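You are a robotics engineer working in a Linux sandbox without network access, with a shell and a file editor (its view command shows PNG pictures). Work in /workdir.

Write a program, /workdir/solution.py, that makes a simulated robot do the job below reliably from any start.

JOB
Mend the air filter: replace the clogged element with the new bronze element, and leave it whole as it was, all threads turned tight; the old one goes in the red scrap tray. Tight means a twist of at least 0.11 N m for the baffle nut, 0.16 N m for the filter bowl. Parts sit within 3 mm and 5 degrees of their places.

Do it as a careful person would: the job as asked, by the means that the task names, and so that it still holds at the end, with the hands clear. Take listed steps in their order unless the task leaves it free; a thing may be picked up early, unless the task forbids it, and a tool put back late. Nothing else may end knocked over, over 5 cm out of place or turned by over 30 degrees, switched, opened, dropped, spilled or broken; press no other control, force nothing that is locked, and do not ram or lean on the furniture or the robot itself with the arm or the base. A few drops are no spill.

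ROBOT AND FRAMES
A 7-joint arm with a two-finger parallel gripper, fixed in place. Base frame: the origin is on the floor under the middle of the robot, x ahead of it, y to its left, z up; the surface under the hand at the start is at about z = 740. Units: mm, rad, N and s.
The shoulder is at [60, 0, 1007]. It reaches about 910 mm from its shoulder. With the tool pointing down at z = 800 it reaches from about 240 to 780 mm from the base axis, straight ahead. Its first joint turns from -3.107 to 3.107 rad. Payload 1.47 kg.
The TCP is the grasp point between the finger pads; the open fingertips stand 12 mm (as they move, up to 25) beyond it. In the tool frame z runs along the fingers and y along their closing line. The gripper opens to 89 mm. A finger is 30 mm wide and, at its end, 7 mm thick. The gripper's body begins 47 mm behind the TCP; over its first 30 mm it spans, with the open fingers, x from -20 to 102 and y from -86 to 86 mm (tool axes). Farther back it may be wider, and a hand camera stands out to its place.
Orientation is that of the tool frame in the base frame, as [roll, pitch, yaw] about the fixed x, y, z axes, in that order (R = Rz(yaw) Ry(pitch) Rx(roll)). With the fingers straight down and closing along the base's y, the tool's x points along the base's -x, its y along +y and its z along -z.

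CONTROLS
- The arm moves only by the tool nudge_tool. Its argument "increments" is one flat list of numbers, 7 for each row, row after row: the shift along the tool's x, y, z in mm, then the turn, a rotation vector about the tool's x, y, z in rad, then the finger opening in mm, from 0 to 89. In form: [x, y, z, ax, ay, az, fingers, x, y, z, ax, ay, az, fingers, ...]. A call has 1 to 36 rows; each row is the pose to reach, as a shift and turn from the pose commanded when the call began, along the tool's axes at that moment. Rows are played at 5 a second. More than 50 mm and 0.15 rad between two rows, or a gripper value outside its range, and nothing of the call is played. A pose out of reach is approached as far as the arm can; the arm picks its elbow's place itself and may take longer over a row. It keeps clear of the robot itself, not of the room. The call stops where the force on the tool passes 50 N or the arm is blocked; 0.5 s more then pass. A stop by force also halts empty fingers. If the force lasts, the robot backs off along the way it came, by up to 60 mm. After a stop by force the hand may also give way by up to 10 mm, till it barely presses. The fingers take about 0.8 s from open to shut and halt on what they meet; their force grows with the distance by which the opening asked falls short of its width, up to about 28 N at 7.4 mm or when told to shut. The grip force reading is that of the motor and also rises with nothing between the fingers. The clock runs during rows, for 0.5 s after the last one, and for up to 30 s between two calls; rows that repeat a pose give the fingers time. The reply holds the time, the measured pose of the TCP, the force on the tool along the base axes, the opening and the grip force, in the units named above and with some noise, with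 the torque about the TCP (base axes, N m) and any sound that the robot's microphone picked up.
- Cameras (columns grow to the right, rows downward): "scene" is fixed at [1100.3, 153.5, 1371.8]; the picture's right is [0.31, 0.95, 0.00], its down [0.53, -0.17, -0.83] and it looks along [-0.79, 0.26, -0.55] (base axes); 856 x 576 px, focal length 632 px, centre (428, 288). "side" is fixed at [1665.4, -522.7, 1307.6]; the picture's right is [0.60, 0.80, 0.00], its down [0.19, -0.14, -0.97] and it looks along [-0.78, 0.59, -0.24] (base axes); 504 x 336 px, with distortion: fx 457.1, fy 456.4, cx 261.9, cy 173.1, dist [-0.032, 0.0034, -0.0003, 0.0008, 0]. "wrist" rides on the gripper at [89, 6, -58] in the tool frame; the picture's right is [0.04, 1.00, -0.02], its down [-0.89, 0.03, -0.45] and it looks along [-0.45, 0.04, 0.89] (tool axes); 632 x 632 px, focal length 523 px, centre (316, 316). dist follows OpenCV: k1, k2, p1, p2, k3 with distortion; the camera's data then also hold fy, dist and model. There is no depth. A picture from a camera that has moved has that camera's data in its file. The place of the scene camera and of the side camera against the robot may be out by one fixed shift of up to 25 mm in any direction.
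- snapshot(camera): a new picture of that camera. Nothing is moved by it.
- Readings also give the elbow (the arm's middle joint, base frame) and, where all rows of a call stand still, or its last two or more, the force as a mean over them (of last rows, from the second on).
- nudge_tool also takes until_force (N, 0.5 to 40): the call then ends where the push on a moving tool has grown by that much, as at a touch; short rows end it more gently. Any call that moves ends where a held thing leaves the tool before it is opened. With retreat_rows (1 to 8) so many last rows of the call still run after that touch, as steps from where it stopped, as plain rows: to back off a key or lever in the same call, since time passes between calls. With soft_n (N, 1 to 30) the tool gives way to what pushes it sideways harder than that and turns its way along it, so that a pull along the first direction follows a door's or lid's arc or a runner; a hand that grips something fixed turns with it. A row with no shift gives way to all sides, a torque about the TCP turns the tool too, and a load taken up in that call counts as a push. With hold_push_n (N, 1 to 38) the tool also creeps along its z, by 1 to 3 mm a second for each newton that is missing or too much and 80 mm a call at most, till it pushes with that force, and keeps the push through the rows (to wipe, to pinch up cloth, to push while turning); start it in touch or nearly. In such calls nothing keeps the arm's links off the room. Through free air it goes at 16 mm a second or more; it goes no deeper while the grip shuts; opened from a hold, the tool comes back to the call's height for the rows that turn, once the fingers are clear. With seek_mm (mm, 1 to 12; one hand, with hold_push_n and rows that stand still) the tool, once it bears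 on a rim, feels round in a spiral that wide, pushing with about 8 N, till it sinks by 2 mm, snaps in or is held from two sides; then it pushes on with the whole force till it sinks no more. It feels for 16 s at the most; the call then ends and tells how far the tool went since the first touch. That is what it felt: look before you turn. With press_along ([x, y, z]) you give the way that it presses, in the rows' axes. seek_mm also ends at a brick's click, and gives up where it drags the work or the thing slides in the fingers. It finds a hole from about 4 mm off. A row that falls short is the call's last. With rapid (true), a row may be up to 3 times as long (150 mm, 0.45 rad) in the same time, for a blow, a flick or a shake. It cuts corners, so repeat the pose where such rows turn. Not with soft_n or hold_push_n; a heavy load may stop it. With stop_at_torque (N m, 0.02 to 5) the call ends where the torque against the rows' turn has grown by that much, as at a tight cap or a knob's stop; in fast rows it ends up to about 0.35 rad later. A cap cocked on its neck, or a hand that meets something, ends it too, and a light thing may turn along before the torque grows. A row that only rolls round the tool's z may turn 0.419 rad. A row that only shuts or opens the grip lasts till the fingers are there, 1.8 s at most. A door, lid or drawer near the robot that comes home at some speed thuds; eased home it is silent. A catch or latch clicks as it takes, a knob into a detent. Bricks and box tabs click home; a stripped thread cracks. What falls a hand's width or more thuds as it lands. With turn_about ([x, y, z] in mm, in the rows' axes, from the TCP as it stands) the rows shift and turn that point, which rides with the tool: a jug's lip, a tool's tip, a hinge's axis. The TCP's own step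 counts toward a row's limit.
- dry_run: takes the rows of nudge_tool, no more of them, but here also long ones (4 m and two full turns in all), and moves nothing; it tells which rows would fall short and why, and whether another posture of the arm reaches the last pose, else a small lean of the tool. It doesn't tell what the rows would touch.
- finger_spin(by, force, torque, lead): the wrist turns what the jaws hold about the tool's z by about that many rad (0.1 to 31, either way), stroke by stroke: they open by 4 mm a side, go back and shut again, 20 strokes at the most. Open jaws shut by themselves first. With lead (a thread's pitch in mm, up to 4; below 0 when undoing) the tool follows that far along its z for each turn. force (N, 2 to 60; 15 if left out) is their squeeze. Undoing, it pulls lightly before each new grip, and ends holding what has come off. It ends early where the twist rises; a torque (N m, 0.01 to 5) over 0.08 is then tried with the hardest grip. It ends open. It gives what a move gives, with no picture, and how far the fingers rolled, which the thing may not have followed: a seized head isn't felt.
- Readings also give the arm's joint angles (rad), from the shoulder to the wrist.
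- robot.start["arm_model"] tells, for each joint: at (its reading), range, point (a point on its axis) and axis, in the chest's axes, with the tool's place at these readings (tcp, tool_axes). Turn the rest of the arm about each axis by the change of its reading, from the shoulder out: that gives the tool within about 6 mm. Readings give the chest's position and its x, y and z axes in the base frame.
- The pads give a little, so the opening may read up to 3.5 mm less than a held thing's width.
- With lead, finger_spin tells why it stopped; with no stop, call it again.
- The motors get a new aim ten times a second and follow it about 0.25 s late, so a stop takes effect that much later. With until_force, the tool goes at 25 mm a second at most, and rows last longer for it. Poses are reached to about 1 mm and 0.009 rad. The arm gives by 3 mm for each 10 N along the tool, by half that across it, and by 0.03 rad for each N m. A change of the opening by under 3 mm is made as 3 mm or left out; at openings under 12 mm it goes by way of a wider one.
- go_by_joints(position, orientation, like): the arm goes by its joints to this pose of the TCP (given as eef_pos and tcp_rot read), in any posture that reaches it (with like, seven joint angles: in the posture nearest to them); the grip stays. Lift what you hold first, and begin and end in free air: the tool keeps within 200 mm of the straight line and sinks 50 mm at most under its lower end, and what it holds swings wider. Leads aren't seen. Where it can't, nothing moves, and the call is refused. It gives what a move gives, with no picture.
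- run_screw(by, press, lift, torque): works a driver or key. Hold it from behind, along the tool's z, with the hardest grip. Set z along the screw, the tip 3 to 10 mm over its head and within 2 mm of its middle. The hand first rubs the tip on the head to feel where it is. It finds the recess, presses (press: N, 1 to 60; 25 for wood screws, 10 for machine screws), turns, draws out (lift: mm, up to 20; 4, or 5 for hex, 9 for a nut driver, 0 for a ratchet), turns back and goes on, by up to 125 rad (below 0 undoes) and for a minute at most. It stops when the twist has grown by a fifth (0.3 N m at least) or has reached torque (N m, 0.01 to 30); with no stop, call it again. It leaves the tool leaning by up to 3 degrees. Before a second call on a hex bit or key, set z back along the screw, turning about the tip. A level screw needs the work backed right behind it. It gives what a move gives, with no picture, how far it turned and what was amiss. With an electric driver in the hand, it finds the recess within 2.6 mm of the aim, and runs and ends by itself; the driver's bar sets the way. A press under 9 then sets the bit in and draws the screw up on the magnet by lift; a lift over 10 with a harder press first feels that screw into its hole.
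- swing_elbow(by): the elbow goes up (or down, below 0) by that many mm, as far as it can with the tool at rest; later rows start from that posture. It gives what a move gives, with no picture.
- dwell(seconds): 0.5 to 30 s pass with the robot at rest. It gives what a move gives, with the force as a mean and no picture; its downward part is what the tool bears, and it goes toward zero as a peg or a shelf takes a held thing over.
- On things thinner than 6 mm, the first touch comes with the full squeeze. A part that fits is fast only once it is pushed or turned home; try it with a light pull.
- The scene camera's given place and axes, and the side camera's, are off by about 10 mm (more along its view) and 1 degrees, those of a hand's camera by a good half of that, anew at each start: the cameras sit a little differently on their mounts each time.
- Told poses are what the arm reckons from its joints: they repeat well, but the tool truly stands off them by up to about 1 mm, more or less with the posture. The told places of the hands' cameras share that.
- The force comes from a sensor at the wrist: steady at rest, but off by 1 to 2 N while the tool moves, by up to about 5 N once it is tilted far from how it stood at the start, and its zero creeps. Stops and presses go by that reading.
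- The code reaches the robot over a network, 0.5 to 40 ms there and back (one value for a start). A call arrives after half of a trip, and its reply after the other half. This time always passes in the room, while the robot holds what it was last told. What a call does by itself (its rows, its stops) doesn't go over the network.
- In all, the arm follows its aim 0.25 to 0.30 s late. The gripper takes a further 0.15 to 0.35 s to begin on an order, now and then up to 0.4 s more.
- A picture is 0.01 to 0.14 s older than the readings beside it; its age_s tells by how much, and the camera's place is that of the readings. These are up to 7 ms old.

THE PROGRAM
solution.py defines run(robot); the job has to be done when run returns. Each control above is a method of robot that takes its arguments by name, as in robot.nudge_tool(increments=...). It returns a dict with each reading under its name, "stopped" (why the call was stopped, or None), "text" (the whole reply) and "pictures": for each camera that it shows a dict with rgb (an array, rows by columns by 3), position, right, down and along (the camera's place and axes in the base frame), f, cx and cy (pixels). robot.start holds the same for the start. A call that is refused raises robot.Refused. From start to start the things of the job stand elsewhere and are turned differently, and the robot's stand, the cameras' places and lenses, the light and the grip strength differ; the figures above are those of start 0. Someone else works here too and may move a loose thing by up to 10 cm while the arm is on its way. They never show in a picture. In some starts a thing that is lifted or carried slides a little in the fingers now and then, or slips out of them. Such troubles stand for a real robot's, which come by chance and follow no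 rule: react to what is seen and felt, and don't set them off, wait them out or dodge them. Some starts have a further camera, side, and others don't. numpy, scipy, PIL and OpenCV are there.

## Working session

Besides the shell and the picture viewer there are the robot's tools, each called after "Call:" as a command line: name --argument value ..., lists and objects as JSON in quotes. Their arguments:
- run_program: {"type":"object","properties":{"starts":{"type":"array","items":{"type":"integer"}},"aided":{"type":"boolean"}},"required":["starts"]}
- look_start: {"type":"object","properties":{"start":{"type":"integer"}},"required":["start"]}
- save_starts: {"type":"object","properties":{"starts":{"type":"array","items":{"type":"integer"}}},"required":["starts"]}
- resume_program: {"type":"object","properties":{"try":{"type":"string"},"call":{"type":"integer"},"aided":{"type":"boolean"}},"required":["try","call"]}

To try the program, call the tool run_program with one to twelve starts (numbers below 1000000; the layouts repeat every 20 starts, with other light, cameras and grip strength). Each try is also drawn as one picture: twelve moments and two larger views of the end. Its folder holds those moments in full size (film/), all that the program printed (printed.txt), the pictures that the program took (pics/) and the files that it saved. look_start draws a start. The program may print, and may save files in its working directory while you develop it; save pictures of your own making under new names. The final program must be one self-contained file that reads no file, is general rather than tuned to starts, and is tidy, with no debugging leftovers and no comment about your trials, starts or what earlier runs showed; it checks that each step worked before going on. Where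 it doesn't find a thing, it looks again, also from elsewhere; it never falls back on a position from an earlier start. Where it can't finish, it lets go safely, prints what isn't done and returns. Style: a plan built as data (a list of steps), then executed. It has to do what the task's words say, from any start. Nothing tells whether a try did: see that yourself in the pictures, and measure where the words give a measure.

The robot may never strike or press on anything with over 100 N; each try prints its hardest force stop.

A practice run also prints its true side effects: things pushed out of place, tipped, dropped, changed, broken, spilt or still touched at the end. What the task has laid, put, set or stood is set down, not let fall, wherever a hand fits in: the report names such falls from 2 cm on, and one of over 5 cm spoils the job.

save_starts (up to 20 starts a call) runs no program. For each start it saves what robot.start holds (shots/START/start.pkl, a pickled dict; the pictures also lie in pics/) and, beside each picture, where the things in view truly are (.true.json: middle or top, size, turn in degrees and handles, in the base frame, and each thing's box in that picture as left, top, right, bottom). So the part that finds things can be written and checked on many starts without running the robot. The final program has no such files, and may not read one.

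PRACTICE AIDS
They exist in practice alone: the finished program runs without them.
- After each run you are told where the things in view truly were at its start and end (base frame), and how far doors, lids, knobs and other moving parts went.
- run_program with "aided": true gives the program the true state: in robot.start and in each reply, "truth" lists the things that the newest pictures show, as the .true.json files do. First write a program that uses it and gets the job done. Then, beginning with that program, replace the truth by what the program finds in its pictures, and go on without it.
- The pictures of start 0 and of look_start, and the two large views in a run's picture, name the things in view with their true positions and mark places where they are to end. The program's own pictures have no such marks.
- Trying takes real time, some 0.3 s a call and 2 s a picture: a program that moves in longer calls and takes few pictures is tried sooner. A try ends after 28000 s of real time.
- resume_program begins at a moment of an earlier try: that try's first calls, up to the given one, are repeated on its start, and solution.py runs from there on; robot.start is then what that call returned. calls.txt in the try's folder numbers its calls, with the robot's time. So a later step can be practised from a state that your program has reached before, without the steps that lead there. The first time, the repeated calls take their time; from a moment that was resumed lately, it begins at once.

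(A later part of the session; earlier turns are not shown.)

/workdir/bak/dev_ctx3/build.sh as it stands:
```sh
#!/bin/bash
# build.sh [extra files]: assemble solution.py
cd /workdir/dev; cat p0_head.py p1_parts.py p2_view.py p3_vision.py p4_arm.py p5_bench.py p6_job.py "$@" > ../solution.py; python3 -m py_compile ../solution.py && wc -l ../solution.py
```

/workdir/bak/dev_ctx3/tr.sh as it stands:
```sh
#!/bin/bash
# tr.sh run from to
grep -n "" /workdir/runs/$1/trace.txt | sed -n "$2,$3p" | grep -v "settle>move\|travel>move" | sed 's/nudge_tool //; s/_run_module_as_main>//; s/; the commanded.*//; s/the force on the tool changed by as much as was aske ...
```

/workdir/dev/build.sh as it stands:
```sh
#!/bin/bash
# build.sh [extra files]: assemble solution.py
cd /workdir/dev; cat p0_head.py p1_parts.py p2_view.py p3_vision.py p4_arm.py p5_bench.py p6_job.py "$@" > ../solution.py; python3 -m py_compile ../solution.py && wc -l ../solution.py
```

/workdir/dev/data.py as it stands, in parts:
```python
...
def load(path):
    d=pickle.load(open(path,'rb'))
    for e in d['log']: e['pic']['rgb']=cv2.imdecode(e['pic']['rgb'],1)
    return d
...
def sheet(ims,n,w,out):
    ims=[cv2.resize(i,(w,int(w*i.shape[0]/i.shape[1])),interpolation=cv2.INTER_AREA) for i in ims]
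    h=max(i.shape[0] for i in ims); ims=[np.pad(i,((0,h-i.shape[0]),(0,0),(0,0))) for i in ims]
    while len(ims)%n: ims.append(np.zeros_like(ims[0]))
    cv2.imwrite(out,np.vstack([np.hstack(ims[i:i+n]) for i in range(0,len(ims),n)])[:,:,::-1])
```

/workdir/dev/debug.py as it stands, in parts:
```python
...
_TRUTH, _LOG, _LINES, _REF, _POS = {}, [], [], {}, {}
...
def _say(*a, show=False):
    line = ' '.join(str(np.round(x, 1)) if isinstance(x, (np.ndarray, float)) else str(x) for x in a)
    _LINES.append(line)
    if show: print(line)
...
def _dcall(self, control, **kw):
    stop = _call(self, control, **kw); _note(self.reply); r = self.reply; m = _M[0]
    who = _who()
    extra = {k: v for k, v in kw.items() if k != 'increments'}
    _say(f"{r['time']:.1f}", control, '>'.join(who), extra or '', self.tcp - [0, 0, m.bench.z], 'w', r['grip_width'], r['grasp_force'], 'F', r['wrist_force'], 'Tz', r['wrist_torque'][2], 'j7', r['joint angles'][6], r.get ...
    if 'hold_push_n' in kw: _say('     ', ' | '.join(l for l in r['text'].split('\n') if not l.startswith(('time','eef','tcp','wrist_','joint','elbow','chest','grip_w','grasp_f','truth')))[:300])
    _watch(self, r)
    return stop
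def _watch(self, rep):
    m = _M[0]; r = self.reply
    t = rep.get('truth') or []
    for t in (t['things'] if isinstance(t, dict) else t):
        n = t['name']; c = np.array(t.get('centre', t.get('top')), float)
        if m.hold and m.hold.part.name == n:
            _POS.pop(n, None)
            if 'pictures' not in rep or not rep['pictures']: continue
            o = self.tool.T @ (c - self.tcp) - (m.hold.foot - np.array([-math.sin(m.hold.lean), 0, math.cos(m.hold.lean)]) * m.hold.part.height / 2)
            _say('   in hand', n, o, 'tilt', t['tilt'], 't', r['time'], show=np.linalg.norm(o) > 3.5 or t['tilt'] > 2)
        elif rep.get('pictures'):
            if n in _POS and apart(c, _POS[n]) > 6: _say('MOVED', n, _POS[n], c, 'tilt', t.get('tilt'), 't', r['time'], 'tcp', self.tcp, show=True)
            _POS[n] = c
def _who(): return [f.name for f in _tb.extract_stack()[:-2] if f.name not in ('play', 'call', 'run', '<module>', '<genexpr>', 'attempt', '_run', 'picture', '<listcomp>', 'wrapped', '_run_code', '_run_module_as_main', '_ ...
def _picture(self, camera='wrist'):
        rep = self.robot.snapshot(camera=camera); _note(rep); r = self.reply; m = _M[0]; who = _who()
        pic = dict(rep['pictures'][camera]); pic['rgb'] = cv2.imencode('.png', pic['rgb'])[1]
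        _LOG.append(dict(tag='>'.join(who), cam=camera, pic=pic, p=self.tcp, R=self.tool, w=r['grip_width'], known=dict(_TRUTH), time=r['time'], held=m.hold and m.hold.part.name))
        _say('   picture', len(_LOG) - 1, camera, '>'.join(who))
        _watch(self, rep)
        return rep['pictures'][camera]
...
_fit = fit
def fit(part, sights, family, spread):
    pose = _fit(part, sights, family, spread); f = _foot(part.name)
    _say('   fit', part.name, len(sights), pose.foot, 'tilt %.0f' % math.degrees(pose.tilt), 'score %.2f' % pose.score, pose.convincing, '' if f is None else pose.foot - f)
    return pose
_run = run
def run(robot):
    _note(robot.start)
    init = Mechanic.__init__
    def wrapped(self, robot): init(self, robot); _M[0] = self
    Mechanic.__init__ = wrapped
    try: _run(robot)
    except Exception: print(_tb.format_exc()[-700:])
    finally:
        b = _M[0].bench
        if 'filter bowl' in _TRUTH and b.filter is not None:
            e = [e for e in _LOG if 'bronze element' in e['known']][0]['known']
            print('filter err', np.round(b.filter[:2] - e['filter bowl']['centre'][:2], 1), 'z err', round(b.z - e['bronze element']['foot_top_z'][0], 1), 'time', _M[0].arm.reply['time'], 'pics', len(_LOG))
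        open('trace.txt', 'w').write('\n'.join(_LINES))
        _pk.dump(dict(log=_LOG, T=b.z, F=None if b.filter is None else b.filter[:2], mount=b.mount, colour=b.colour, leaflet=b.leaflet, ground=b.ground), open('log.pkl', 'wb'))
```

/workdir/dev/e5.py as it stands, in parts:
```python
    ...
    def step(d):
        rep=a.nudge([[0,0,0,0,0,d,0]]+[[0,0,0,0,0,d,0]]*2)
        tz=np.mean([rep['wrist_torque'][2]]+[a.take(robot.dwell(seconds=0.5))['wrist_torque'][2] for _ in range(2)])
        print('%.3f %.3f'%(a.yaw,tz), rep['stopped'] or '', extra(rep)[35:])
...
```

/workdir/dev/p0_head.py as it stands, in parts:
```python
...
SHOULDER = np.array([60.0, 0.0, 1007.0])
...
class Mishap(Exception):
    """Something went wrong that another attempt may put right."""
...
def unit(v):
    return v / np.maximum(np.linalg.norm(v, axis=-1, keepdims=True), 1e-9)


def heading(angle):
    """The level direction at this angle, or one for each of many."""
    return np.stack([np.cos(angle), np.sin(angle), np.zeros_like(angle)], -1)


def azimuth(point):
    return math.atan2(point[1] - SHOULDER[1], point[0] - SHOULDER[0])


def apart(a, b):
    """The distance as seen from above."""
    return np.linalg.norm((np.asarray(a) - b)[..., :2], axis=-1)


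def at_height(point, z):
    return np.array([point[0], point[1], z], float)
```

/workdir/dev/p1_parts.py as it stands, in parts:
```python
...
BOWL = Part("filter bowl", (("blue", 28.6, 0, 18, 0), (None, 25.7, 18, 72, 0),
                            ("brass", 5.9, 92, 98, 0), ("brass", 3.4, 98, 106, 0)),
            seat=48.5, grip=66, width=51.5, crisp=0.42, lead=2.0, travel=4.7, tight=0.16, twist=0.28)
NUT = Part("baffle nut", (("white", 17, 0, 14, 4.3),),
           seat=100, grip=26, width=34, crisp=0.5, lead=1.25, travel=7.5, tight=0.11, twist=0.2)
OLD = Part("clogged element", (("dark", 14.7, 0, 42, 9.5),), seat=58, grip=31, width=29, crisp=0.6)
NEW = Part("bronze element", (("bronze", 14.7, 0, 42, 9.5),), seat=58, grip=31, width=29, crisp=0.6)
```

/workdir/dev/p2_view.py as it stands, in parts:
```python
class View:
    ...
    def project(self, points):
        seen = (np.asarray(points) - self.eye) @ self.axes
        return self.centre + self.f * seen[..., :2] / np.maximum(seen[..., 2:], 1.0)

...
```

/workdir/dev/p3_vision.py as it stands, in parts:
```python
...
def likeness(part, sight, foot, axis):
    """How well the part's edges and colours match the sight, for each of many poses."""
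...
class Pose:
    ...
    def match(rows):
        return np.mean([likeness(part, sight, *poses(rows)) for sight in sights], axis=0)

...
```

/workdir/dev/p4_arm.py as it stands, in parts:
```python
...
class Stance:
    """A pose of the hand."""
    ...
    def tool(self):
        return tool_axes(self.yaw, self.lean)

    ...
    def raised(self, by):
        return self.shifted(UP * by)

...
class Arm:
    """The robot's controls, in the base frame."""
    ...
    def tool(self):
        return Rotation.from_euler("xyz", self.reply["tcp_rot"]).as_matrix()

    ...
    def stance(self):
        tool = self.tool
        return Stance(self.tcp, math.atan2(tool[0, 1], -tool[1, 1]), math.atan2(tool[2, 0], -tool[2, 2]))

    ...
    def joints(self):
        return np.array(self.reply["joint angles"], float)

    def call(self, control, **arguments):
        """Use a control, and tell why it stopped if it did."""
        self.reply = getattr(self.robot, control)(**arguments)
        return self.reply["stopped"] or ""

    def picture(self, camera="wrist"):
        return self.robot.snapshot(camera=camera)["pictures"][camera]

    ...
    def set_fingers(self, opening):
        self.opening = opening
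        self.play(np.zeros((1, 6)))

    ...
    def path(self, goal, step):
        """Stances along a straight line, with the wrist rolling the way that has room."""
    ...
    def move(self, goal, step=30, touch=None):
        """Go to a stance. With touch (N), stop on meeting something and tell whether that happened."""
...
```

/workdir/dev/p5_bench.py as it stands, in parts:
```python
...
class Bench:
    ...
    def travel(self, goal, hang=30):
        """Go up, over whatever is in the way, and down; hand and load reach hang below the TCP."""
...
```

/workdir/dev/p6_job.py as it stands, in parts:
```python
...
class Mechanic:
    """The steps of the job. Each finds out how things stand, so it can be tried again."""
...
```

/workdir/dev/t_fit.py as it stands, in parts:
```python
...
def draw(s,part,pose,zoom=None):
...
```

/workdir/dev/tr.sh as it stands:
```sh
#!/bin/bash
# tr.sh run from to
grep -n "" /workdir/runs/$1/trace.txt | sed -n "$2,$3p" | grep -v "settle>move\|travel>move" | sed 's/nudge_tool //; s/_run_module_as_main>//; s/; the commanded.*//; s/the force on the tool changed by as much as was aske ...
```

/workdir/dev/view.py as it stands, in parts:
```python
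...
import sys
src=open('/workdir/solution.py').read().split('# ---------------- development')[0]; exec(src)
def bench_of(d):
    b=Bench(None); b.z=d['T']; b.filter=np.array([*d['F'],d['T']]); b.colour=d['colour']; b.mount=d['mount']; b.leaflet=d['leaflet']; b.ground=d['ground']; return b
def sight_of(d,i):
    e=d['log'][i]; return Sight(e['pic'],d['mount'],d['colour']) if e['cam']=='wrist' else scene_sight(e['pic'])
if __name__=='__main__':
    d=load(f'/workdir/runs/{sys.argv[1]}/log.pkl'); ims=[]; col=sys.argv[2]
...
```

```bash
cd /workdir && python3 - <<'E'
p='/workdir/dev/debug.py'; s=open(p).read()
s=s.replace("'j7', r['joint angles'][6],","'j', self.joints[[0,1,2,4,5,6]], 'ln%.1f' % self.stance.lean,")
s=s.replace("o = self.tool.T @ (c - self.tcp) - (m.hold.foot -","if not m.hold.stands: continue\n            o = self.tool.T @ (c - self.tcp) - (m.hold.base -")
a=s.index('def fit(part'); b=s.index('_run = run')
s=s[:a]+'''def fit(part, sights, guess, *a, **k):
    pose = _fit(part, sights, guess, *a, **k); t = _TRUTH.get(part.name)
    _say('   fit', _who()[-2:], part.name, len(sights), pose.foot, 'tilt %.0f' % math.degrees(pose.tilt), 'score %.2f' % pose.score, int(pose.outlined) + int(pose.convincing), *(('err', pose.foot + pose.axis * part.height / 2 - t['centre'], t['tilt']) if t else ()))
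    return pose
'''+s[b:]
s=s.replace("pic['rgb'] = cv2.imencode('.png', pic['rgb'])[1]","pic['rgb'] = cv2.imencode('.jpg', pic['rgb'], [cv2.IMWRITE_JPEG_QUALITY, 98, cv2.IMWRITE_JPEG_SAMPLING_FACTOR, cv2.IMWRITE_JPEG_SAMPLING_FACTOR_444])[1]")
s=s.replace("leaflet=b.leaflet, ground=b.ground)","leaflet=b.leaflet, ground=b.ground, tray=b.tray)")
open(p,'w').write(s)
E
cat > dev/drops.py <<'E'
# fault injection: drop the part once in each step
_RNG = [None]; _DROP = [None]; _DONE = set()
_attempt = attempt
def attempt(mechanic, step):
    if _RNG[0] is None: _RNG[0] = np.random.default_rng(int(np.asarray(mechanic.arm.robot.start['pictures']['wrist']['rgb']).sum()))
    _DROP[0] = None
    if step.parts and step.goal not in _DONE and not step.goal.startswith('see'):
        _DONE.add(step.goal); _DROP[0] = _RNG[0].uniform(-0.15, 1.25)
    _say('STEP', step.goal)
    return _attempt(mechanic, step)
_carry = Mechanic.carry_to
def _dcarry(self, point, height):
    if _DROP[0] is not None and self.hold.upright:
        k, _DROP[0] = np.clip(_DROP[0], 0, 1), None
        arm, rng, part = self.arm, _RNG[0], self.hold.part
        spot = arm.tcp + (point - arm.tcp) * k
        lean = rng.choice([0.0, 0.15, 0.3]) * rng.choice([-1, 1])
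        self.bench.travel(Stance(at_height(spot, self.bench.z + 135 + part.grip), azimuth(spot) + rng.uniform(-1.5, 1.5), lean), hang=part.grip + 8)
        if apart(spot, self.bench.filter) > 130 and rng.random() < 0.5: arm.move(arm.stance.raised(-60), step=10, touch=4)
        arm.set_fingers(part.width + 12); arm.set_fingers(0); arm.call('dwell', seconds=2); arm.picture('scene'); arm.picture()
        t = _TRUTH[part.name]
        _say('DROP', part.name, 'at', (arm.tcp - self.bench.filter).round(), 'lean', float(lean), '->', (np.array(t['centre']) - self.bench.filter).round(), 'tilt', t['tilt'], 't', arm.reply['time'], show=True)
        raise Mishap('drop')
    return _carry(self, point, height)
Mechanic.carry_to = _dcarry
_print = print
def print(*a):
    if ': drop.' not in str(a[0]): _print(*[str(x).replace('Trying to ', '') for x in a])
E
dev/build.sh debug.py drops.py
```

```text
1250 ../solution.py
```

Call:
run_program --starts '[3,8,18,0]' --aided true

```text
start 3: the program ran to its end; ended at 687 s after 275 calls; force stops 0; side effects: af tray tipped; af tray was pushed out of place; af old is still touched; af tray is still touched; picture: runs/024_start3/film.png
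truly, at the start (base frame, mm): bronze element middle [23.0, 556.0, 765.0], turned 81.0 degrees; baffle nut middle [-11.0, 471.0, 851.0], turned 15.0 degrees; filter bowl middle [-11.0, 471.0, 846.0], turned -80.0 degrees; clogged element middle [-11.0, 471.0, 823.0], turned 15.0 degrees; red scrap tray top [226.0, 494.0, 748.0], turned 96.0 degrees
truly, at the end (base frame, mm): bronze element middle [23.0, 556.0, 765.0], turned 81.0 degrees; baffle nut middle [101.0, 556.0, 751.0], turned -114.0 degrees; filter bowl middle [213.0, 358.0, 771.0], turned 61.0 degrees; clogged element middle [66.0, 386.0, 871.0], turned 85.0 degrees; red scrap tray top [26.0, 438.0, 867.0], turned -81.0 degrees; scrap tray middle [36.0, 443.0, 867.0], turned -81.0 degrees; filter leaflet middle [-70.0, 735.0, 876.0], turned 26.0 degrees
   in hand filter bowl [-53.2 -32.5 123. ] tilt 93 t 167.1
   in hand filter bowl [-53.2 -32.5 123. ] tilt 93 t 167.1
DROP filter bowl at [146. -56. 141.] lean -0.3 -> [ 224. -113.   27.] tilt 93 t 167.1
   in hand baffle nut [ 1.7  9.4 74.2] tilt 0 t 501.5
   in hand baffle nut [ 1.7  9.4 74.2] tilt 0 t 501.5
DROP baffle nut at [108.  93. 100.] lean 0.0 -> [112.  85.   7.] tilt 0 t 501.5
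   in hand clogged element [101.3  53.7 180.9] tilt 90 t 549.7
   in hand clogged element [101.3  53.7 180.9] tilt 90 t 549.7
DROP clogged element at [ 11.   1. 166.] lean 0.3 -> [173.  22.  14.] tilt 90 t 549.7
   in hand clogged element [ 0.5 -1.8  3.5] tilt 180 t 635.5
MOVED red scrap tray [228. 494. 748.] [ 97. 283. 886.] tilt None t 635.5 tcp [ 53.2 337.6 904.6]
MOVED scrap tray [228. 494. 759.] [ 86. 280. 886.] tilt 90 t 635.5 tcp [ 53.2 337.6 904.6]
put the clogged element in the scrap tray: something is in the way.
   in hand clogged element [-0.1 -1.8  3.6] tilt 179 t 647.1
MOVED red scrap tray [ 97. 283. 886.] [149. 541. 887.] tilt None t 647.1 tcp [124.3 606.4 905.1]
MOVED scrap tray [ 86. 280. 886.] [138. 542. 887.] tilt 89 t 647.1 tcp [124.3 606.4 905.1]
Freeing the hand: something is in the way.
Freeing the hand: the arm can't get there.
   in hand clogged element [-0.7 -1.5  3.2] tilt 179 t 664.8
MOVED red scrap tray [149. 541. 887.] [ 87. 667. 886.] tilt None t 664.8 tcp [ 82.6 597.9 904.4]
MOVED scrap tray [138. 542. 887.] [ 97. 662. 886.] tilt 89 t 664.8 tcp [ 82.6 597.9 904.4]
Freeing the hand: something is in the way.
   in hand clogged element [-0.3 -1.2  3.2] tilt 179 t 674.3
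MOVED red scrap tray [ 87. 667. 886.] [219. 663. 887.] tilt None t 674.3 tcp [200.9 595.5 905.1]
MOVED scrap tray [ 97. 662. 886.] [227. 656. 887.] tilt 89 t 674.3 tcp [200.9 595.5 905.1]
Freeing the hand: something is in the way.
   in hand clogged element [ 0.2 -1.5  3.8] tilt 179 t 684.8
MOVED red scrap tray [219. 663. 887.] [ 26. 438. 887.] tilt None t 684.8 tcp [ 81.8 396.7 904.9]
MOVED scrap tray [227. 656. 887.] [ 35. 443. 887.] tilt 89 t 684.8 tcp [ 81.8 396.7 904.9]
Freeing the hand: something is in the way.
Not done: put the clogged element in the scrap tray; seat the bronze element; screw the baffle nut on tight; screw the filter bowl on tight; see that the clogged element is still in the tray; take the hand clear
filter err [ 0.4 -0.3] z err 0.0 time 687.4 pics 41

start 8: the program ran to its end; ended at 878 s after 398 calls; force stops 0; side effects: none; picture: runs/024_start8/film.png
truly, at the start (base frame, mm): bronze element middle [426.0, -129.0, 763.0], turned 30.0 degrees; baffle nut middle [436.0, 28.0, 850.0], turned 71.0 degrees; filter bowl middle [436.0, 28.0, 845.0], turned -151.0 degrees; clogged element middle [436.0, 28.0, 821.0], turned -77.0 degrees; red scrap tray top [393.0, -308.0, 746.0], turned -67.0 degrees; scrap tray middle [393.0, -308.0, 757.0], turned -67.0 degrees
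truly, at the end (base frame, mm): bronze element middle [426.0, -129.0, 763.0], turned 30.0 degrees; baffle nut middle [387.0, 186.0, 749.0], turned -82.0 degrees; filter bowl middle [529.0, -122.0, 795.0], turned -41.0 degrees; clogged element middle [431.0, 41.0, 854.0], turned -144.0 degrees; red scrap tray top [393.0, -308.0, 746.0], turned -67.0 degrees; filter leaflet middle [749.0, 15.0, 875.0], turned -85.0 degrees
   in hand filter bowl [-4.5 -1.4 78.9] tilt 0 t 151.2
   in hand filter bowl [-4.5 -1.4 78.9] tilt 0 t 151.2
DROP filter bowl at [  78. -132.  141.] lean 0.3 -> [  93. -150.   52.] tilt 0 t 151.2
   in hand baffle nut [16.   1.5 75.9] tilt 0 t 388.9
   in hand baffle nut [16.   1.5 75.9] tilt 0 t 388.9
DROP baffle nut at [-63. 149. 101.] lean -0.0 -> [-49. 158.   6.] tilt 0 t 388.9
   in hand clogged element [ 2.7  1.4 46.1] tilt 50 t 449.8
   in hand clogged element [ 2.7  1.4 46.1] tilt 50 t 449.8
DROP clogged element at [  0.  -0. 166.] lean -0.3 -> [ -5.  13. 111.] tilt 50 t 449.8
put the clogged element in the scrap tray: the clogged element is nowhere to be seen.
put the clogged element in the scrap tray: the clogged element is nowhere to be seen.
put the clogged element in the scrap tray: the clogged element is nowhere to be seen.
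put the clogged element in the scrap tray: the clogged element is nowhere to be seen.
Not done: put the clogged element in the scrap tray; seat the bronze element; screw the baffle nut on tight; screw the filter bowl on tight; see that the clogged element is still in the tray; take the hand clear
filter err [0.  0.1] z err 0.7 time 877.6 pics 95

start 18: the program ran to its end; ended at 473 s after 276 calls; force stops 0; side effects: af bowl on the floor; picture: runs/024_start18/film.png
truly, at the start (base frame, mm): bronze element middle [375.0, 338.0, 759.0], turned 174.0 degrees; baffle nut middle [67.0, 458.0, 845.0], turned 5.0 degrees; filter bowl middle [67.0, 458.0, 840.0], turned 74.0 degrees; clogged element middle [67.0, 458.0, 817.0], turned 5.0 degrees; red scrap tray top [229.0, 440.0, 742.0], turned -7.0 degrees; filter leaflet middle [65.0, 675.0, 871.0], turned 11.0 degrees
truly, at the end (base frame, mm): bronze element middle [375.0, 338.0, 759.0], turned 174.0 degrees; baffle nut middle [67.0, 458.0, 845.0], turned 5.0 degrees; filter bowl middle [877.0, -478.0, 25.0], turned 30.0 degrees; clogged element middle [67.0, 458.0, 817.0], turned 5.0 degrees; red scrap tray top [229.0, 440.0, 742.0], turned -7.0 degrees; filter leaflet middle [65.0, 675.0, 871.0], turned 11.0 degrees
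   in hand filter bowl [-689.3   77.9 1156. ] tilt 93 t 159.7
   in hand filter bowl [-689.3   77.9 1156. ] tilt 93 t 159.7
DROP filter bowl at [ 204. -133.  201.] lean -0.3 -> [ 811. -936. -713.] tilt 93 t 159.7
unscrew the filter bowl and stand it aside: the filter bowl is nowhere to be seen.
unscrew the filter bowl and stand it aside: the arm stopped: stopped in row 13: the arm was blocked (arm near the robot's body); the commanded pose is now the measured one.
unscrew the filter bowl and stand it aside: the filter bowl is nowhere to be seen.
unscrew the filter bowl and stand it aside: the filter bowl is nowhere to be seen.
Not done: unscrew the filter bowl and stand it aside; unscrew the baffle nut and lay it aside; put the clogged element in the scrap tray; seat the bronze element; screw the baffle nut on tight; screw the filter bowl on tight; see that the clogged element is still in the tray; take the hand clear
filter err [-0.7 -0.4] z err 0.0 time 473.2 pics 62

start 0: the program ran to its end; ended at 1016 s after 446 calls; force stops 0; side effects: none; picture: runs/024_start0/film.png
truly, at the start (base frame, mm): bronze element middle [691.0, 326.0, 761.0], turned -160.0 degrees; baffle nut middle [323.0, 412.0, 848.0], turned -100.0 degrees; filter bowl middle [323.0, 412.0, 843.0], turned -110.0 degrees; clogged element middle [323.0, 412.0, 819.0], turned -11.0 degrees; red scrap tray top [520.0, 391.0, 744.0], turned 157.0 degrees
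truly, at the end (base frame, mm): bronze element middle [323.0, 413.0, 819.0], turned 5.0 degrees; baffle nut middle [323.0, 412.0, 847.0], turned 12.0 degrees; filter bowl middle [183.0, 312.0, 767.0], turned 29.0 degrees; clogged element middle [516.0, 388.0, 765.0], turned -28.0 degrees; red scrap tray top [520.0, 391.0, 744.0], turned 157.0 degrees; scrap tray middle [520.0, 391.0, 755.0], turned 157.0 degrees
   in hand filter bowl [-50.9   2.4 185.6] tilt 93 t 167.6
   in hand filter bowl [-50.9   2.4 185.6] tilt 93 t 167.6
DROP filter bowl at [-164.    5.  202.] lean -0.3 -> [-140. -100.   27.] tilt 93 t 167.6
   in hand baffle nut [ 50.4  94.8 144.5] tilt 0 t 432.1
   in hand baffle nut [ 50.4  94.8 144.5] tilt 0 t 432.1
DROP baffle nut at [ 40. -72. 161.] lean 0.2 -> [159. -92.   7.] tilt 0 t 432.1
put the clogged element in the scrap tray: the clogged element isn't between the fingers.
   in hand bronze element [-24.5   0.9  72.9] tilt 0 t 561.9
   in hand bronze element [-24.5   0.9  72.9] tilt 0 t 561.9
DROP bronze element at [  0.   0. 165.] lean 0.3 -> [ 1. -0. 79.] tilt 0 t 561.9
MOVED bronze element [398. 272. 761.] [353. 311. 761.] tilt 0 t 616.3 tcp [398.1 272.2 770.9]
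seat the bronze element: the bronze element isn't between the fingers.
   in hand baffle nut [-1.9 -0.7 75.8] tilt 0 t 722.2
   in hand baffle nut [-1.9 -0.7 75.8] tilt 0 t 722.2
DROP baffle nut at [159. -91. 101.] lean -0.2 -> [143. -89.   7.] tilt 0 t 722.2
screw the filter bowl on tight: the filter bowl isn't where it was.
screw the filter bowl on tight: the filter bowl isn't where it was.
screw the filter bowl on tight: the filter bowl isn't where it was.
screw the filter bowl on tight: the filter bowl isn't where it was.
screw the filter bowl on tight: the filter bowl isn't between the fingers.
Not done: screw the filter bowl on tight; see that the clogged element is still in the tray; take the hand clear
filter err [0.1 0.2] z err 0.0 time 1016.0 pics 74
```

```bash
cd /workdir && n=$(grep -n "STEP screw the filter bowl" runs/024_start0/trace.txt | head -1 | cut -d: -f1); dev/tr.sh 024_start0 $n $((n+42)) 190; grep -n -B3 "STEP put" runs/024_start0/trace.txt | cut -c1-200 | tail -4; grep -B2 "blocked" runs/024_start18/trace.txt | cut -c1-220; grep -n -A32 "DROP clog" runs/024_start3/trace.txt | grep "picture\|fit" | cut -c1-200
```

```text
529:STEP screw the filter bowl on tight
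532:956.5 swing_elbow locate>travel>raise_elbow {'by': 200} [180.2 391.9 215. ] w 88.9 0.2 F [0.5, 0.1, -0.6] Tz 0.0 j [ 0.5 -0.2  0.7  0.2  1.1 -0.1] ln0.0  
534:   picture 63 wrist mount>set_aside>locate
535:   fit ['best_of', 'refit'] filter bowl 1 [171.1 362.9 768.6] tilt 90 score 0.80 2 err [-0.6 -0.9  1.6] 93
536:   fit ['refit', 'fit_standing'] filter bowl 1 [324.4 413.  788.3] tilt 0 score 0.49 1 err [141.4 101.   74.3] 93
538:960.5 swing_elbow pick>travel>raise_elbow {'by': 200} [185.6 298.5 214.9] w 74.9 0.1 F [0.2, 0.4, -0.8] Tz 0.0 j [ 0.8 -0.5  0.3  0.2  1.1 -0.8] ln0.0  
540:   picture 64 wrist mount>take>pick
541:   fit ['pick', 'refit'] filter bowl 1 [171.4 361.6 768.6] tilt 90 score 0.72 0 err [ 0.5 -2.   1.6] 93
542:964.1 withdraw>let_go>move  [185.  297.6 168.8] w 74.9 0.1 F [0.2, 0.3, -0.7] Tz 0.0 j [ 0.8 -0.5  0.3  0.2  1.  -0.8] ln0.0  
543:STEP screw the filter bowl on tight
546:967.7 swing_elbow locate>travel>raise_elbow {'by': 200} [179.7 391.9 214.7] w 88.9 0.0 F [0.4, 0.2, -0.6] Tz 0.0 j [ 0.7 -0.2  0.5  0.1  1.1 -0.1] ln0.0  
548:   picture 65 wrist mount>set_aside>locate
549:   fit ['best_of', 'refit'] filter bowl 1 [171.  362.3 768.6] tilt 90 score 0.80 2 err [ 0.4 -1.2  1.6] 93
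550:   fit ['refit', 'fit_standing'] filter bowl 1 [320.  416.3 783.9] tilt 0 score 0.51 1 err [137.  104.3  69.9] 93
552:971.8 swing_elbow pick>travel>raise_elbow {'by': 200} [186.5 297.3 215.1] w 74.9 0.0 F [0.4, 0.6, -0.8] Tz 0.0 j [ 0.8 -0.5  0.3  0.2  1.1 -0.8] ln0.0  
554:   picture 66 wrist mount>take>pick
555:   fit ['pick', 'refit'] filter bowl 1 [171.5 361.9 768.6] tilt 90 score 0.72 0 err [ 0.2 -1.8  1.6] 93
556:975.3 withdraw>let_go>move  [186.  298.1 168.1] w 74.9 0.1 F [0.4, 0.4, -0.6] Tz 0.0 j [ 0.8 -0.5  0.3  0.2  1.  -0.8] ln-0.0  
557:STEP screw the filter bowl on tight
560:979.1 swing_elbow locate>travel>raise_elbow {'by': 200} [179.9 391.2 215.2] w 88.9 0.1 F [0.1, 0.2, -0.8] Tz 0.0 j [ 0.7 -0.2  0.5  0.1  1.1 -0.1] ln-0.0  
562:   picture 67 wrist mount>set_aside>locate
563:   fit ['best_of', 'refit'] filter bowl 1 [171.1 362.3 768.6] tilt 90 score 0.80 2 err [-0.5 -1.4  1.6] 93
564:   fit ['refit', 'fit_standing'] filter bowl 1 [321.5 416.  790.6] tilt 0 score 0.50 1 err [138.5 104.   76.6] 93
566:983.1 swing_elbow pick>travel>raise_elbow {'by': 200} [185.6 297.4 215.1] w 74.9 0.1 F [0.3, 0.5, -0.7] Tz 0.0 j [ 0.8 -0.5  0.3  0.2  1.1 -0.8] ln0.0  
568:   picture 68 wrist mount>take>pick
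569:   fit ['pick', 'refit'] filter bowl 1 [171.4 361.8 768.6] tilt 90 score 0.73 0 err [ 0.4 -1.8  1.6] 93
570:986.7 withdraw>let_go>move  [185. 298. 168.] w 74.9 0.0 F [0.4, 0.5, -0.7] Tz 0.0 j [ 0.8 -0.5  0.3  0.2  1.  -0.8] ln-0.0  
571:STEP screw the filter bowl on tight
216-   picture 24 wrist scrap>take>pick
217-   fit ['take', 'pick'] clogged element 1 [323.4 412.9 795.3] tilt 0 score 0.95 0 err [ 0.4  0.9 -2.7] 0
218-474.2 nudge_tool withdraw>let_go>move  [322.7 412.7 159.4] w 52.8 0.1 F [0.5, 0.1, -0.4] Tz 0.0 j [-1.5 -0.2  2.5  0.1  0.9  0. ] ln-0.0  
219:STEP put the clogged element in the scrap tray
   fit ['best_of', 'refit'] filter bowl 1 [272.7 321.  738. ] tilt 0 score 0.00 0 err [-604.3  799.   766. ] 93
   fit ['refit', 'fit_standing'] filter bowl 1 [ 67.9 454.8 786.7] tilt 0 score 0.00 0 err [-809.1  932.8  814.7] 93
310.3 nudge_tool locate>travel>move  [-90.1 525.6 320.5] w 88.7 0.0 F [0.0, 0.0, 0.4] Tz 0.0 j [-0.8 -0.3  2.6  0.1  1.4  0.1] ln-0.0  stopped in row 13: the arm was blocked (arm near the robot's body); the commanded pos
232-   picture 26 wrist scrap>locate_tray
236-   picture 27 wrist scrap>locate
237-   fit ['take_stock', 'refit'] baffle nut 1 [101.3 556.4 744. ] tilt 0 score 1.03 2 err [0.3 0.4 0. ] 0
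238-   fit ['take_stock', 'refit'] bronze element 1 [ 24.  556.1 744. ] tilt 0 score 0.90 2 err [1.  0.1 0. ] 0
239-   fit ['take_stock', 'refit'] filter bowl 1 [171.7 389.  772.6] tilt 90 score 0.34 0 err [-16.  -15.6   1.6] 93
240-   fit ['best_of', 'refit'] clogged element 1 [  4.4 469.8 744. ] tilt 0 score 0.50 0 err [-157.6  -23.2    7. ] 90
241-   fit ['refit', 'fit_standing'] clogged element 1 [-19.3 484.  802. ] tilt 0 score 0.46 0 err [-181.3   -9.    65. ] 90
242-   fit ['on_bench', 'fit_standing'] clogged element 1 [-24.2 460.  744. ] tilt 0 score 0.51 0 err [-186.2  -33.     7. ] 90
243-   fit ['on_bench', 'fit_lying'] clogged element 1 [-15.4 439.4 758.7] tilt 90 score 0.74 0 err [-157.1  -48.2    0.7] 90
244-   fit ['on_bench', 'fit_standing'] clogged element 1 [ -3.3 502.3 744. ] tilt 0 score 0.48 0 err [-165.3    9.3    7. ] 90
245-   fit ['on_bench', 'fit_lying'] clogged element 1 [-45.8 498.2 758.7] tilt 90 score 0.56 0 err [-186.8    4.3    0.7] 90
246-   fit ['on_bench', 'fit_standing'] clogged element 1 [-24.2 460.  744. ] tilt 0 score 0.51 0 err [-186.2  -33.     7. ] 90
247-   fit ['on_bench', 'fit_lying'] clogged element 1 [ 25.1 450.1 758.7] tilt 90 score 0.74 0 err [-157.2  -48.2    0.7] 90
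248-   fit ['on_bench', 'fit_standing'] clogged element 1 [-28.9 494.  744. ] tilt 0 score 0.41 0 err [-190.9    1.     7. ] 90
249-   fit ['on_bench', 'fit_lying'] clogged element 1 [ -3.6 495.8 758.7] tilt 90 score 0.58 0 err [-186.6    4.1    0.7] 90
250-   fit ['on_bench', 'fit_standing'] clogged element 1 [-47.4 457.5 744. ] tilt 0 score 0.41 0 err [-209.4  -35.5    7. ] 90
251-   fit ['on_bench', 'fit_lying'] clogged element 1 [ -2.2 470.9 758.7] tilt 90 score 0.63 0 err [-184.6  -27.     0.7] 90
253-   picture 28 wrist scrap>locate
254-   fit ['take_stock', 'refit'] baffle nut 1 [102.9 555.8 744. ] tilt 0 score 0.58 0 err [ 1.9 -0.2  0. ] 0
255-   fit ['best_of', 'fit_standing'] baffle nut 1 [-158.1  196.6  744. ] tilt 0 score 0.39 0 err [-259.1 -359.4    0. ] 0
256-   fit ['best_of', 'fit_standing'] baffle nut 1 [ 34.9 475.  744. ] tilt 0 score 0.49 0 err [-66.1 -81.    0. ] 0
```

```bash
cd /workdir && cat > dev/j3.py <<'E'
import re,sys,math
for r in sys.argv[1:]:
    print('==',r); last=None; prev=None; n=0
    for l in open(f'/workdir/runs/{r}/trace.txt'):
        m=re.match(r'([\d.]+) (\w+) (\S+) .*?\[ *(-?[\d.]+) +(-?[\d.]+) +(-?[\d.]+) *\] w.* j \[(.*?)\]',l)
        if not m: continue
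        j=[float(x) for x in m[7].split()]; x,y,z=map(float,m.group(4,5,6))
        cur='r%.0f a%.2f z%.0f j %s'%(math.hypot(x-60,y),math.atan2(y,x-60),z,[j[0],j[1],j[2],j[5]])
        if last is None or abs(j[2]-last)>0.25:
            n+=1
            if n<16: print(m[1],m[3][-28:],prev,'->',cur)
        last=j[2]; prev=cur
E
python3 dev/j3.py 024_start18 024_start0 024_start3 024_start8
```

```text
== 024_start18
3.5 find_filter>travel>move None -> r481 a1.59 z310 j [1.7, 0.0, -0.1, 0.0]
60.7 locate>travel>move r387 a1.00 z215 j [0.8, -0.3, 0.2, -0.1] -> r488 a1.56 z215 j [1.1, 0.1, 0.5, 0.0]
125.8 pick>unscrew>spin r457 a1.56 z114 j [1.1, 0.1, 0.5, 0.2] -> r459 a1.56 z119 j [0.4, 0.3, 1.2, -2.7]
152.6 _dcarry>travel>move r458 a1.56 z204 j [0.1, 0.5, 1.7, -2.9] -> r388 a1.00 z204 j [-1.0, 0.2, 2.2, -0.7]
188.5 locate>travel>move r520 a1.61 z320 j [-1.1, -0.2, 2.6, -1.6] -> r520 a1.51 z321 j [-0.9, -0.2, 2.3, 1.1]
198.1 locate>travel>raise_elbow r550 a1.01 z320 j [-1.4, -0.4, 2.3, -0.2] -> r550 a1.01 z321 j [-1.7, -0.3, 2.6, -0.1]
210.6 locate>travel>move r519 a1.07 z320 j [-1.6, -0.2, 2.6, -1.6] -> r520 a0.96 z321 j [-1.4, -0.2, 2.3, 1.0]
224.4 locate>travel>move r496 a0.97 z320 j [-1.2, -0.1, 2.1, 2.4] -> r521 a1.80 z318 j [-0.8, -0.2, 2.5, 1.5]
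270.6 locate>travel>move r520 a1.62 z320 j [-1.1, -0.2, 2.6, -1.6] -> r520 a1.51 z320 j [-0.9, -0.2, 2.3, 1.1]
278.4 locate>travel>raise_elbow r551 a1.01 z320 j [-1.4, -0.4, 2.3, -0.2] -> r550 a1.01 z319 j [-1.7, -0.3, 2.6, -0.1]
290.8 locate>travel>move r520 a1.07 z320 j [-1.6, -0.2, 2.6, -1.6] -> r520 a0.96 z320 j [-1.4, -0.2, 2.3, 1.1]
304.6 locate>travel>move r497 a0.97 z319 j [-1.2, -0.1, 2.2, 2.4] -> r518 a1.80 z320 j [-0.8, -0.2, 2.6, 1.5]
313.9 locate>travel>move r547 a1.85 z320 j [-0.8, -0.3, 2.6, 0.1] -> r416 a0.99 z310 j [-1.2, 0.3, 2.3, 0.2]
337.0 locate>travel>move r520 a1.62 z321 j [-1.1, -0.2, 2.6, -1.6] -> r520 a1.51 z319 j [-0.9, -0.2, 2.3, 1.1]
344.7 locate>travel>raise_elbow r550 a1.01 z319 j [-1.5, -0.4, 2.3, -0.2] -> r550 a1.01 z319 j [-1.7, -0.3, 2.6, -0.1]
== 024_start0
4.5 find_filter>travel>move None -> r514 a1.06 z310 j [1.1, 0.1, -0.0, -0.0]
132.3 pick>unscrew>spin r490 a1.00 z114 j [0.7, 0.2, 0.3, 0.2] -> r488 a1.00 z120 j [0.1, 0.3, 1.0, -2.7]
154.2 _dcarry>travel>move r489 a1.00 z146 j [-0.1, 0.4, 1.2, -3.0] -> r488 a1.00 z203 j [-0.3, 0.5, 1.5, -3.0]
159.0 _dcarry>travel>move r488 a1.00 z203 j [-0.3, 0.5, 1.5, -3.0] -> r429 a1.34 z204 j [-0.7, -0.2, 2.0, -0.5]
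160.5 _dcarry>travel>raise_elbow r429 a1.34 z204 j [-0.7, -0.2, 2.0, -0.5] -> r429 a1.34 z204 j [-1.3, -0.1, 2.7, -0.4]
178.8 locate>travel>raise_elbow r355 a1.25 z215 j [-1.3, 0.4, 2.6, 1.1] -> r355 a1.25 z215 j [-1.6, 0.4, 2.9, 1.0]
184.4 locate>travel>move r354 a1.25 z200 j [-1.6, 0.4, 2.8, 1.0] -> r354 a1.25 z200 j [-1.1, 0.5, 2.4, -0.6]
185.7 locate>travel>raise_elbow r354 a1.25 z200 j [-1.1, 0.5, 2.4, -0.6] -> r354 a1.25 z200 j [-1.6, 0.4, 2.9, -0.8]
191.0 locate>travel>move r354 a1.25 z216 j [-1.5, 0.4, 2.8, -0.8] -> r519 a1.00 z214 j [-1.6, -0.2, 2.5, -0.1]
449.2 locate>travel>move r527 a0.64 z200 j [-1.7, -0.3, 2.3, 0.7] -> r527 a0.64 z200 j [-2.0, -0.3, 2.6, -1.0]
522.3 cate_tray>travel>raise_elbow r647 a0.70 z239 j [-2.1, -0.7, 2.6, -0.2] -> r647 a0.71 z240 j [-2.3, -0.7, 2.9, -0.1]
536.5 pick>travel>move r689 a0.52 z215 j [-2.4, -1.0, 2.6, -1.7] -> r689 a0.48 z215 j [-2.4, -1.0, 2.3, -0.1]
553.5 _dcarry>travel>move r701 a0.48 z167 j [-2.4, -1.1, 2.3, -0.1] -> r490 a1.00 z167 j [-0.6, -0.4, 1.6, 0.6]
567.0 locate>travel>move r490 a1.00 z236 j [-0.8, 0.2, 2.0, 1.2] -> r519 a1.00 z236 j [-0.1, 0.4, 1.3, 0.3]
568.1 locate>travel>raise_elbow r519 a1.00 z236 j [-0.1, 0.4, 1.3, 0.3] -> r519 a1.00 z236 j [0.1, 0.3, 1.0, 0.2]
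== 024_start3
3.1 find_filter>travel>move None -> r520 a1.85 z310 j [1.6, 0.1, 0.2, 0.0]
127.3 pick>unscrew>spin r477 a1.72 z115 j [1.0, 0.2, 0.7, 0.2] -> r476 a1.72 z120 j [0.5, 0.5, 1.3, -2.6]
155.2 _dcarry>travel>move r475 a1.72 z204 j [0.3, 0.5, 1.6, -2.9] -> r422 a1.39 z204 j [-0.5, 0.2, 2.1, -1.1]
180.0 locate>travel>move r452 a1.39 z215 j [-0.6, 0.1, 2.0, 0.1] -> r383 a1.25 z215 j [-1.0, 0.4, 2.3, 1.2]
186.6 locate>travel>raise_elbow r384 a1.26 z200 j [-0.8, 0.5, 2.2, -0.5] -> r384 a1.26 z201 j [-1.2, 0.3, 2.5, -0.7]
330.8 pick>unscrew>spin r476 a1.72 z128 j [-0.8, -0.2, 2.5, -2.8] -> r476 a1.72 z131 j [-1.3, -0.1, 3.0, -2.5]
404.6 pick>unscrew>spin r476 a1.72 z129 j [-1.2, -0.1, 3.0, -2.5] -> r476 a1.72 z133 j [-0.8, -0.2, 2.5, -2.6]
489.0 _dcarry>travel>move r476 a1.72 z160 j [-0.9, -0.1, 2.6, -2.6] -> r537 a1.56 z162 j [-0.8, -0.4, 2.3, -0.1]
510.0 locate>travel>raise_elbow r595 a1.50 z215 j [-1.3, -0.5, 2.7, -0.1] -> r595 a1.50 z216 j [-1.5, -0.4, 3.0, -0.0]
515.0 locate_tray>travel>move r595 a1.50 z215 j [-1.5, -0.4, 2.9, -0.1] -> r595 a1.51 z305 j [-1.3, -0.5, 2.6, -0.1]
558.0 cate_tray>travel>raise_elbow r567 a1.24 z240 j [-1.2, -0.4, 2.3, -0.2] -> r568 a1.24 z240 j [-1.4, -0.4, 2.6, -0.1]
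597.5 locate>travel>move r520 a1.78 z320 j [-0.8, -0.2, 2.6, -1.6] -> r507 a1.37 z311 j [-0.9, -0.2, 2.2, 0.8]
631.9 carry_to>travel>move r514 a1.37 z166 j [-1.4, -0.8, 2.6, -0.4] -> r337 a1.59 z165 j [0.3, 0.5, 1.9, 2.6]
640.6 park>set_down>move r338 a1.59 z161 j [0.4, 0.4, 1.9, 2.6] -> r337 a1.59 z83 j [0.8, 0.4, 1.3, 2.8]
642.0 carry_to>travel>move r337 a1.59 z83 j [0.8, 0.4, 1.3, 2.8] -> r337 a1.59 z166 j [0.3, 0.4, 1.9, 2.6]
== 024_start8
5.6 find_filter>travel>move None -> r389 a-0.03 z317 j [-0.1, -0.3, 0.0, 0.3]
37.4 survey>travel>move r379 a0.01 z215 j [-0.4, -0.3, 0.4, 1.4] -> r379 a0.00 z215 j [-0.1, -0.3, 0.1, -0.1]
130.8 pick>unscrew>spin r377 a0.07 z114 j [0.0, -0.1, 0.1, -0.1] -> r377 a0.07 z124 j [0.2, -0.2, -0.2, -2.7]
371.7 pick>unscrew>spin r377 a0.08 z132 j [0.0, -0.2, 0.1, 0.0] -> r378 a0.07 z139 j [0.3, -0.2, -0.2, -2.7]
377.7 _dcarry>travel>move r378 a0.07 z159 j [0.3, -0.2, -0.2, -2.7] -> r360 a0.52 z161 j [0.2, -0.3, 0.3, -0.2]
417.5 locate_tray>travel>move r521 a0.17 z320 j [-0.1, 0.2, 0.3, -1.5] -> r521 a-0.02 z320 j [-0.0, 0.1, 0.0, 1.5]
425.2 locate>travel>move r570 a-0.48 z320 j [-0.4, 0.3, -0.1, -0.0] -> r408 a0.08 z309 j [-0.2, -0.2, 0.2, -0.0]
458.1 locate_tray>travel>move r378 a0.07 z240 j [-0.3, -0.2, 0.2, 1.1] -> r498 a-0.75 z239 j [-0.5, 0.1, -0.2, -0.0]
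462.6 locate>travel>move r499 a-0.75 z240 j [-0.5, 0.1, -0.2, -0.0] -> r408 a0.07 z241 j [-0.2, -0.2, 0.3, -0.0]
517.2 locate>travel>move r363 a0.11 z320 j [0.2, -0.4, -0.0, -0.9] -> r551 a-0.48 z320 j [-0.2, 0.3, -0.3, -0.1]
547.4 locate>travel>move r496 a-0.51 z320 j [-0.1, 0.1, -0.4, 2.4] -> r521 a0.32 z320 j [0.3, 0.1, 0.0, 1.5]
571.4 locate_tray>travel>move r497 a0.41 z319 j [0.1, 0.1, 0.3, -2.4] -> r452 a-0.54 z313 j [-0.4, -0.1, -0.1, -0.6]
578.3 locate>travel>move r506 a-0.76 z240 j [-0.6, 0.1, -0.2, -0.0] -> r408 a0.08 z240 j [-0.1, -0.2, 0.2, -0.0]
650.9 locate>travel>move r496 a-0.51 z320 j [-0.3, 0.1, -0.2, 2.5] -> r518 a0.32 z321 j [0.1, 0.1, 0.2, 1.6]
659.0 locate>travel>move r520 a0.32 z320 j [0.1, 0.2, 0.2, 1.6] -> r550 a0.37 z320 j [-0.0, 0.3, 0.5, 0.1]
```

```bash
cd /workdir
cat > dev/e9.py <<'E'


def run(robot):
    a = Arm(robot); a.opening = 0 if robot.start['grasp_force'] > 5 else robot.start['grip_width']
    def show(t): print(t, a.joints[:3].round(2), a.reply['stopped'] or '', end='; ')
    def st(r, z=1045, az=0.9): return Stance(at_height(SHOULDER+r*heading(az), z), az)
    a.move(a.stance.raised(140))
    for r0, by, r1 in ((500, -40, 380), (500, -40, 380), (460, -40, 600), (460, -40, 600), (550, -60, 380), (550, -60, 380), (420, -50, 600)):
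        a.move(st(r0)); show(f'\n{r0} {by} {r1}')
        a.call('swing_elbow', by=by); show('down')
        a.move(st(r1)); show('moved')
        a.call('swing_elbow', by=200); show('up')
E
cd dev; cat p0_head.py p4_arm.py e9.py > ../solution.py
```

```text
(no output)
```

Call:
resume_program --try "015_start138" --call 99

```text
start 138: the program ran to its end; ended at 488 s after 29 calls; force stops 0; side effects: af baffle is still touched; picture: runs/025_start138/film.png
truly, at the start (base frame, mm): bronze element middle [375.0, 338.0, 759.0], turned 174.0 degrees; baffle nut middle [67.0, 458.0, 845.0], turned 5.0 degrees; filter bowl middle [67.0, 458.0, 840.0], turned 74.0 degrees; clogged element middle [67.0, 458.0, 817.0], turned 5.0 degrees; red scrap tray top [229.0, 440.0, 742.0], turned -7.0 degrees
truly, at the end (base frame, mm): bronze element middle [375.0, 338.0, 759.0], turned 174.0 degrees; baffle nut middle [433.0, 470.0, 1026.0], turned -24.0 degrees; filter bowl middle [-72.0, 376.0, 791.0], turned 94.0 degrees; clogged element middle [67.0, 458.0, 817.0], turned 5.0 degrees; red scrap tray top [229.0, 440.0, 742.0], turned -7.0 degrees; scrap tray middle [229.0, 440.0, 753.0], turned -7.0 degrees; blue hose plug middle [708.0, 619.0, 746.0], turned 135.0 degrees

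500 -40 380 [-1.28 -0.13  2.12] ; down [-0.98 -0.57  1.53] ; moved [-0.25 -0.61  0.88] ; up [ 0.16 -0.43  0.61] ; 
500 -40 380 [0.14 0.1  0.8 ] ; down [-0.37  0.53  1.6 ] ; moved [-0.96  0.72  2.2 ] ; up [-1.52  0.42  2.54] ; 
460 -40 600 [-1.43  0.09  2.37] ; down [-0.62  0.55  1.83] ; moved [0.22 0.74 1.18] ; up [0.62 0.48 0.4 ] ; 
460 -40 600 [ 0.48 -0.07  0.41] ; down [ 2.53 -0.57 -1.3 ] ; moved [ 1.52  0.65 -1.02] ; up [ 1.33  0.53 -0.64] ; 
550 -60 380 [ 1.45  0.3  -0.67] ; down [ 1.89  0.78 -1.55] ; moved [ 1.71 -0.45 -0.66] ; up [ 1.56 -0.41 -0.55] ; 
550 -60 380 [ 1.45  0.3  -0.66] ; down [ 1.89  0.77 -1.54] ; moved [ 1.96 -0.55 -0.83] ; up [ 1.31 -0.36 -0.35] ; 
420 -50 600 [ 1.32 -0.22 -0.37] ; down [ 2.35 -0.66 -1.1 ] ; moved [ 1.48  0.62 -0.93] ; up [ 1.25  0.5  -0.53] ;
```

```bash
cd /workdir/dev && python3 - <<'E'
import subprocess
subprocess.run('cat p0_head.py p1_parts.py p2_view.py p3_vision.py p4_arm.py p5_bench.py p6_job.py > all.py',shell=True)
s=open('view.py').read().replace("src=open('/workdir/solution.py').read().split('# ---------------- development')[0]; exec(src)","exec(''.join(open('/workdir/dev/'+f).read() for f in 'p0_head.py p1_parts.py p2_view.py p3_vision.py p4_arm.py p5_bench.py p6_job.py'.split()))\nPARTS={p.name:p for p in (BOWL,NUT,OLD,NEW)}")
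s=s.replace("if __name__","""def draw(s,part,pose,k=1.5):
    im=cv2.resize(s.rgb,None,fx=3,fy=3,interpolation=cv2.INTER_CUBIC); pts=[]
    old=s.edge_at
    def spy(p,t): pts.append(s.project(p)[0]); return old(p,t)
    s.edge_at=spy; likeness(part,s,pose.foot[None],pose.axis[None]); del s.edge_at
    P=np.concatenate(pts)*3+1; r=np.ptp(P,axis=0).max()*k/2
    for u in P: cv2.circle(im,(int(u[0]),int(u[1])),max(1,int(r/120)),(0,255,0),-1)
    c=(P.min(0)+P.max(0))/2
    return cv2.getRectSubPix(im,(int(2*r),int(2*r)),tuple(map(float,c)))
if __name__""")
s=s.replace("b.ground=d['ground'];","b.ground=d['ground']; b.tray=d.get('tray');")
open('view.py','w').write(s)
E
rm all.py; grep -n -A200 "DROP clog" ../runs/024_start8/trace.txt | grep "picture" | head -5; cat > /tmp/q.py <<'E'
import sys; sys.path.insert(0,'/workdir/dev')
from view import *
ims=[]
d=load('/workdir/runs/024_start0/log.pkl')
po=Pose(np.array([171.1,362.9,768.6]),unit(np.array([183-171.1,312-362.9,0])))
for i in (63,64): ims.append(draw(sight_of(d,i),BOWL,po))
ims.append(sight_of(d,24).rgb)
d=load('/workdir/runs/024_start8/log.pkl'); ims+=[sight_of(d,i).rgb for i in (28,29)]
d=load('/workdir/runs/024_start3/log.pkl'); ims+=[sight_of(d,i).rgb for i in (33,)]
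sheet(ims,3,500,'/workdir/tmp/a.png')
E
python3 /tmp/q.py
```

```text
208-   picture 29 wrist scrap>locate_tray
211-   picture 30 wrist scrap>locate
226-   picture 31 wrist scrap>locate
243-   picture 32 scene scrap>locate>scene_hints
252-   picture 33 wrist scrap>locate
```

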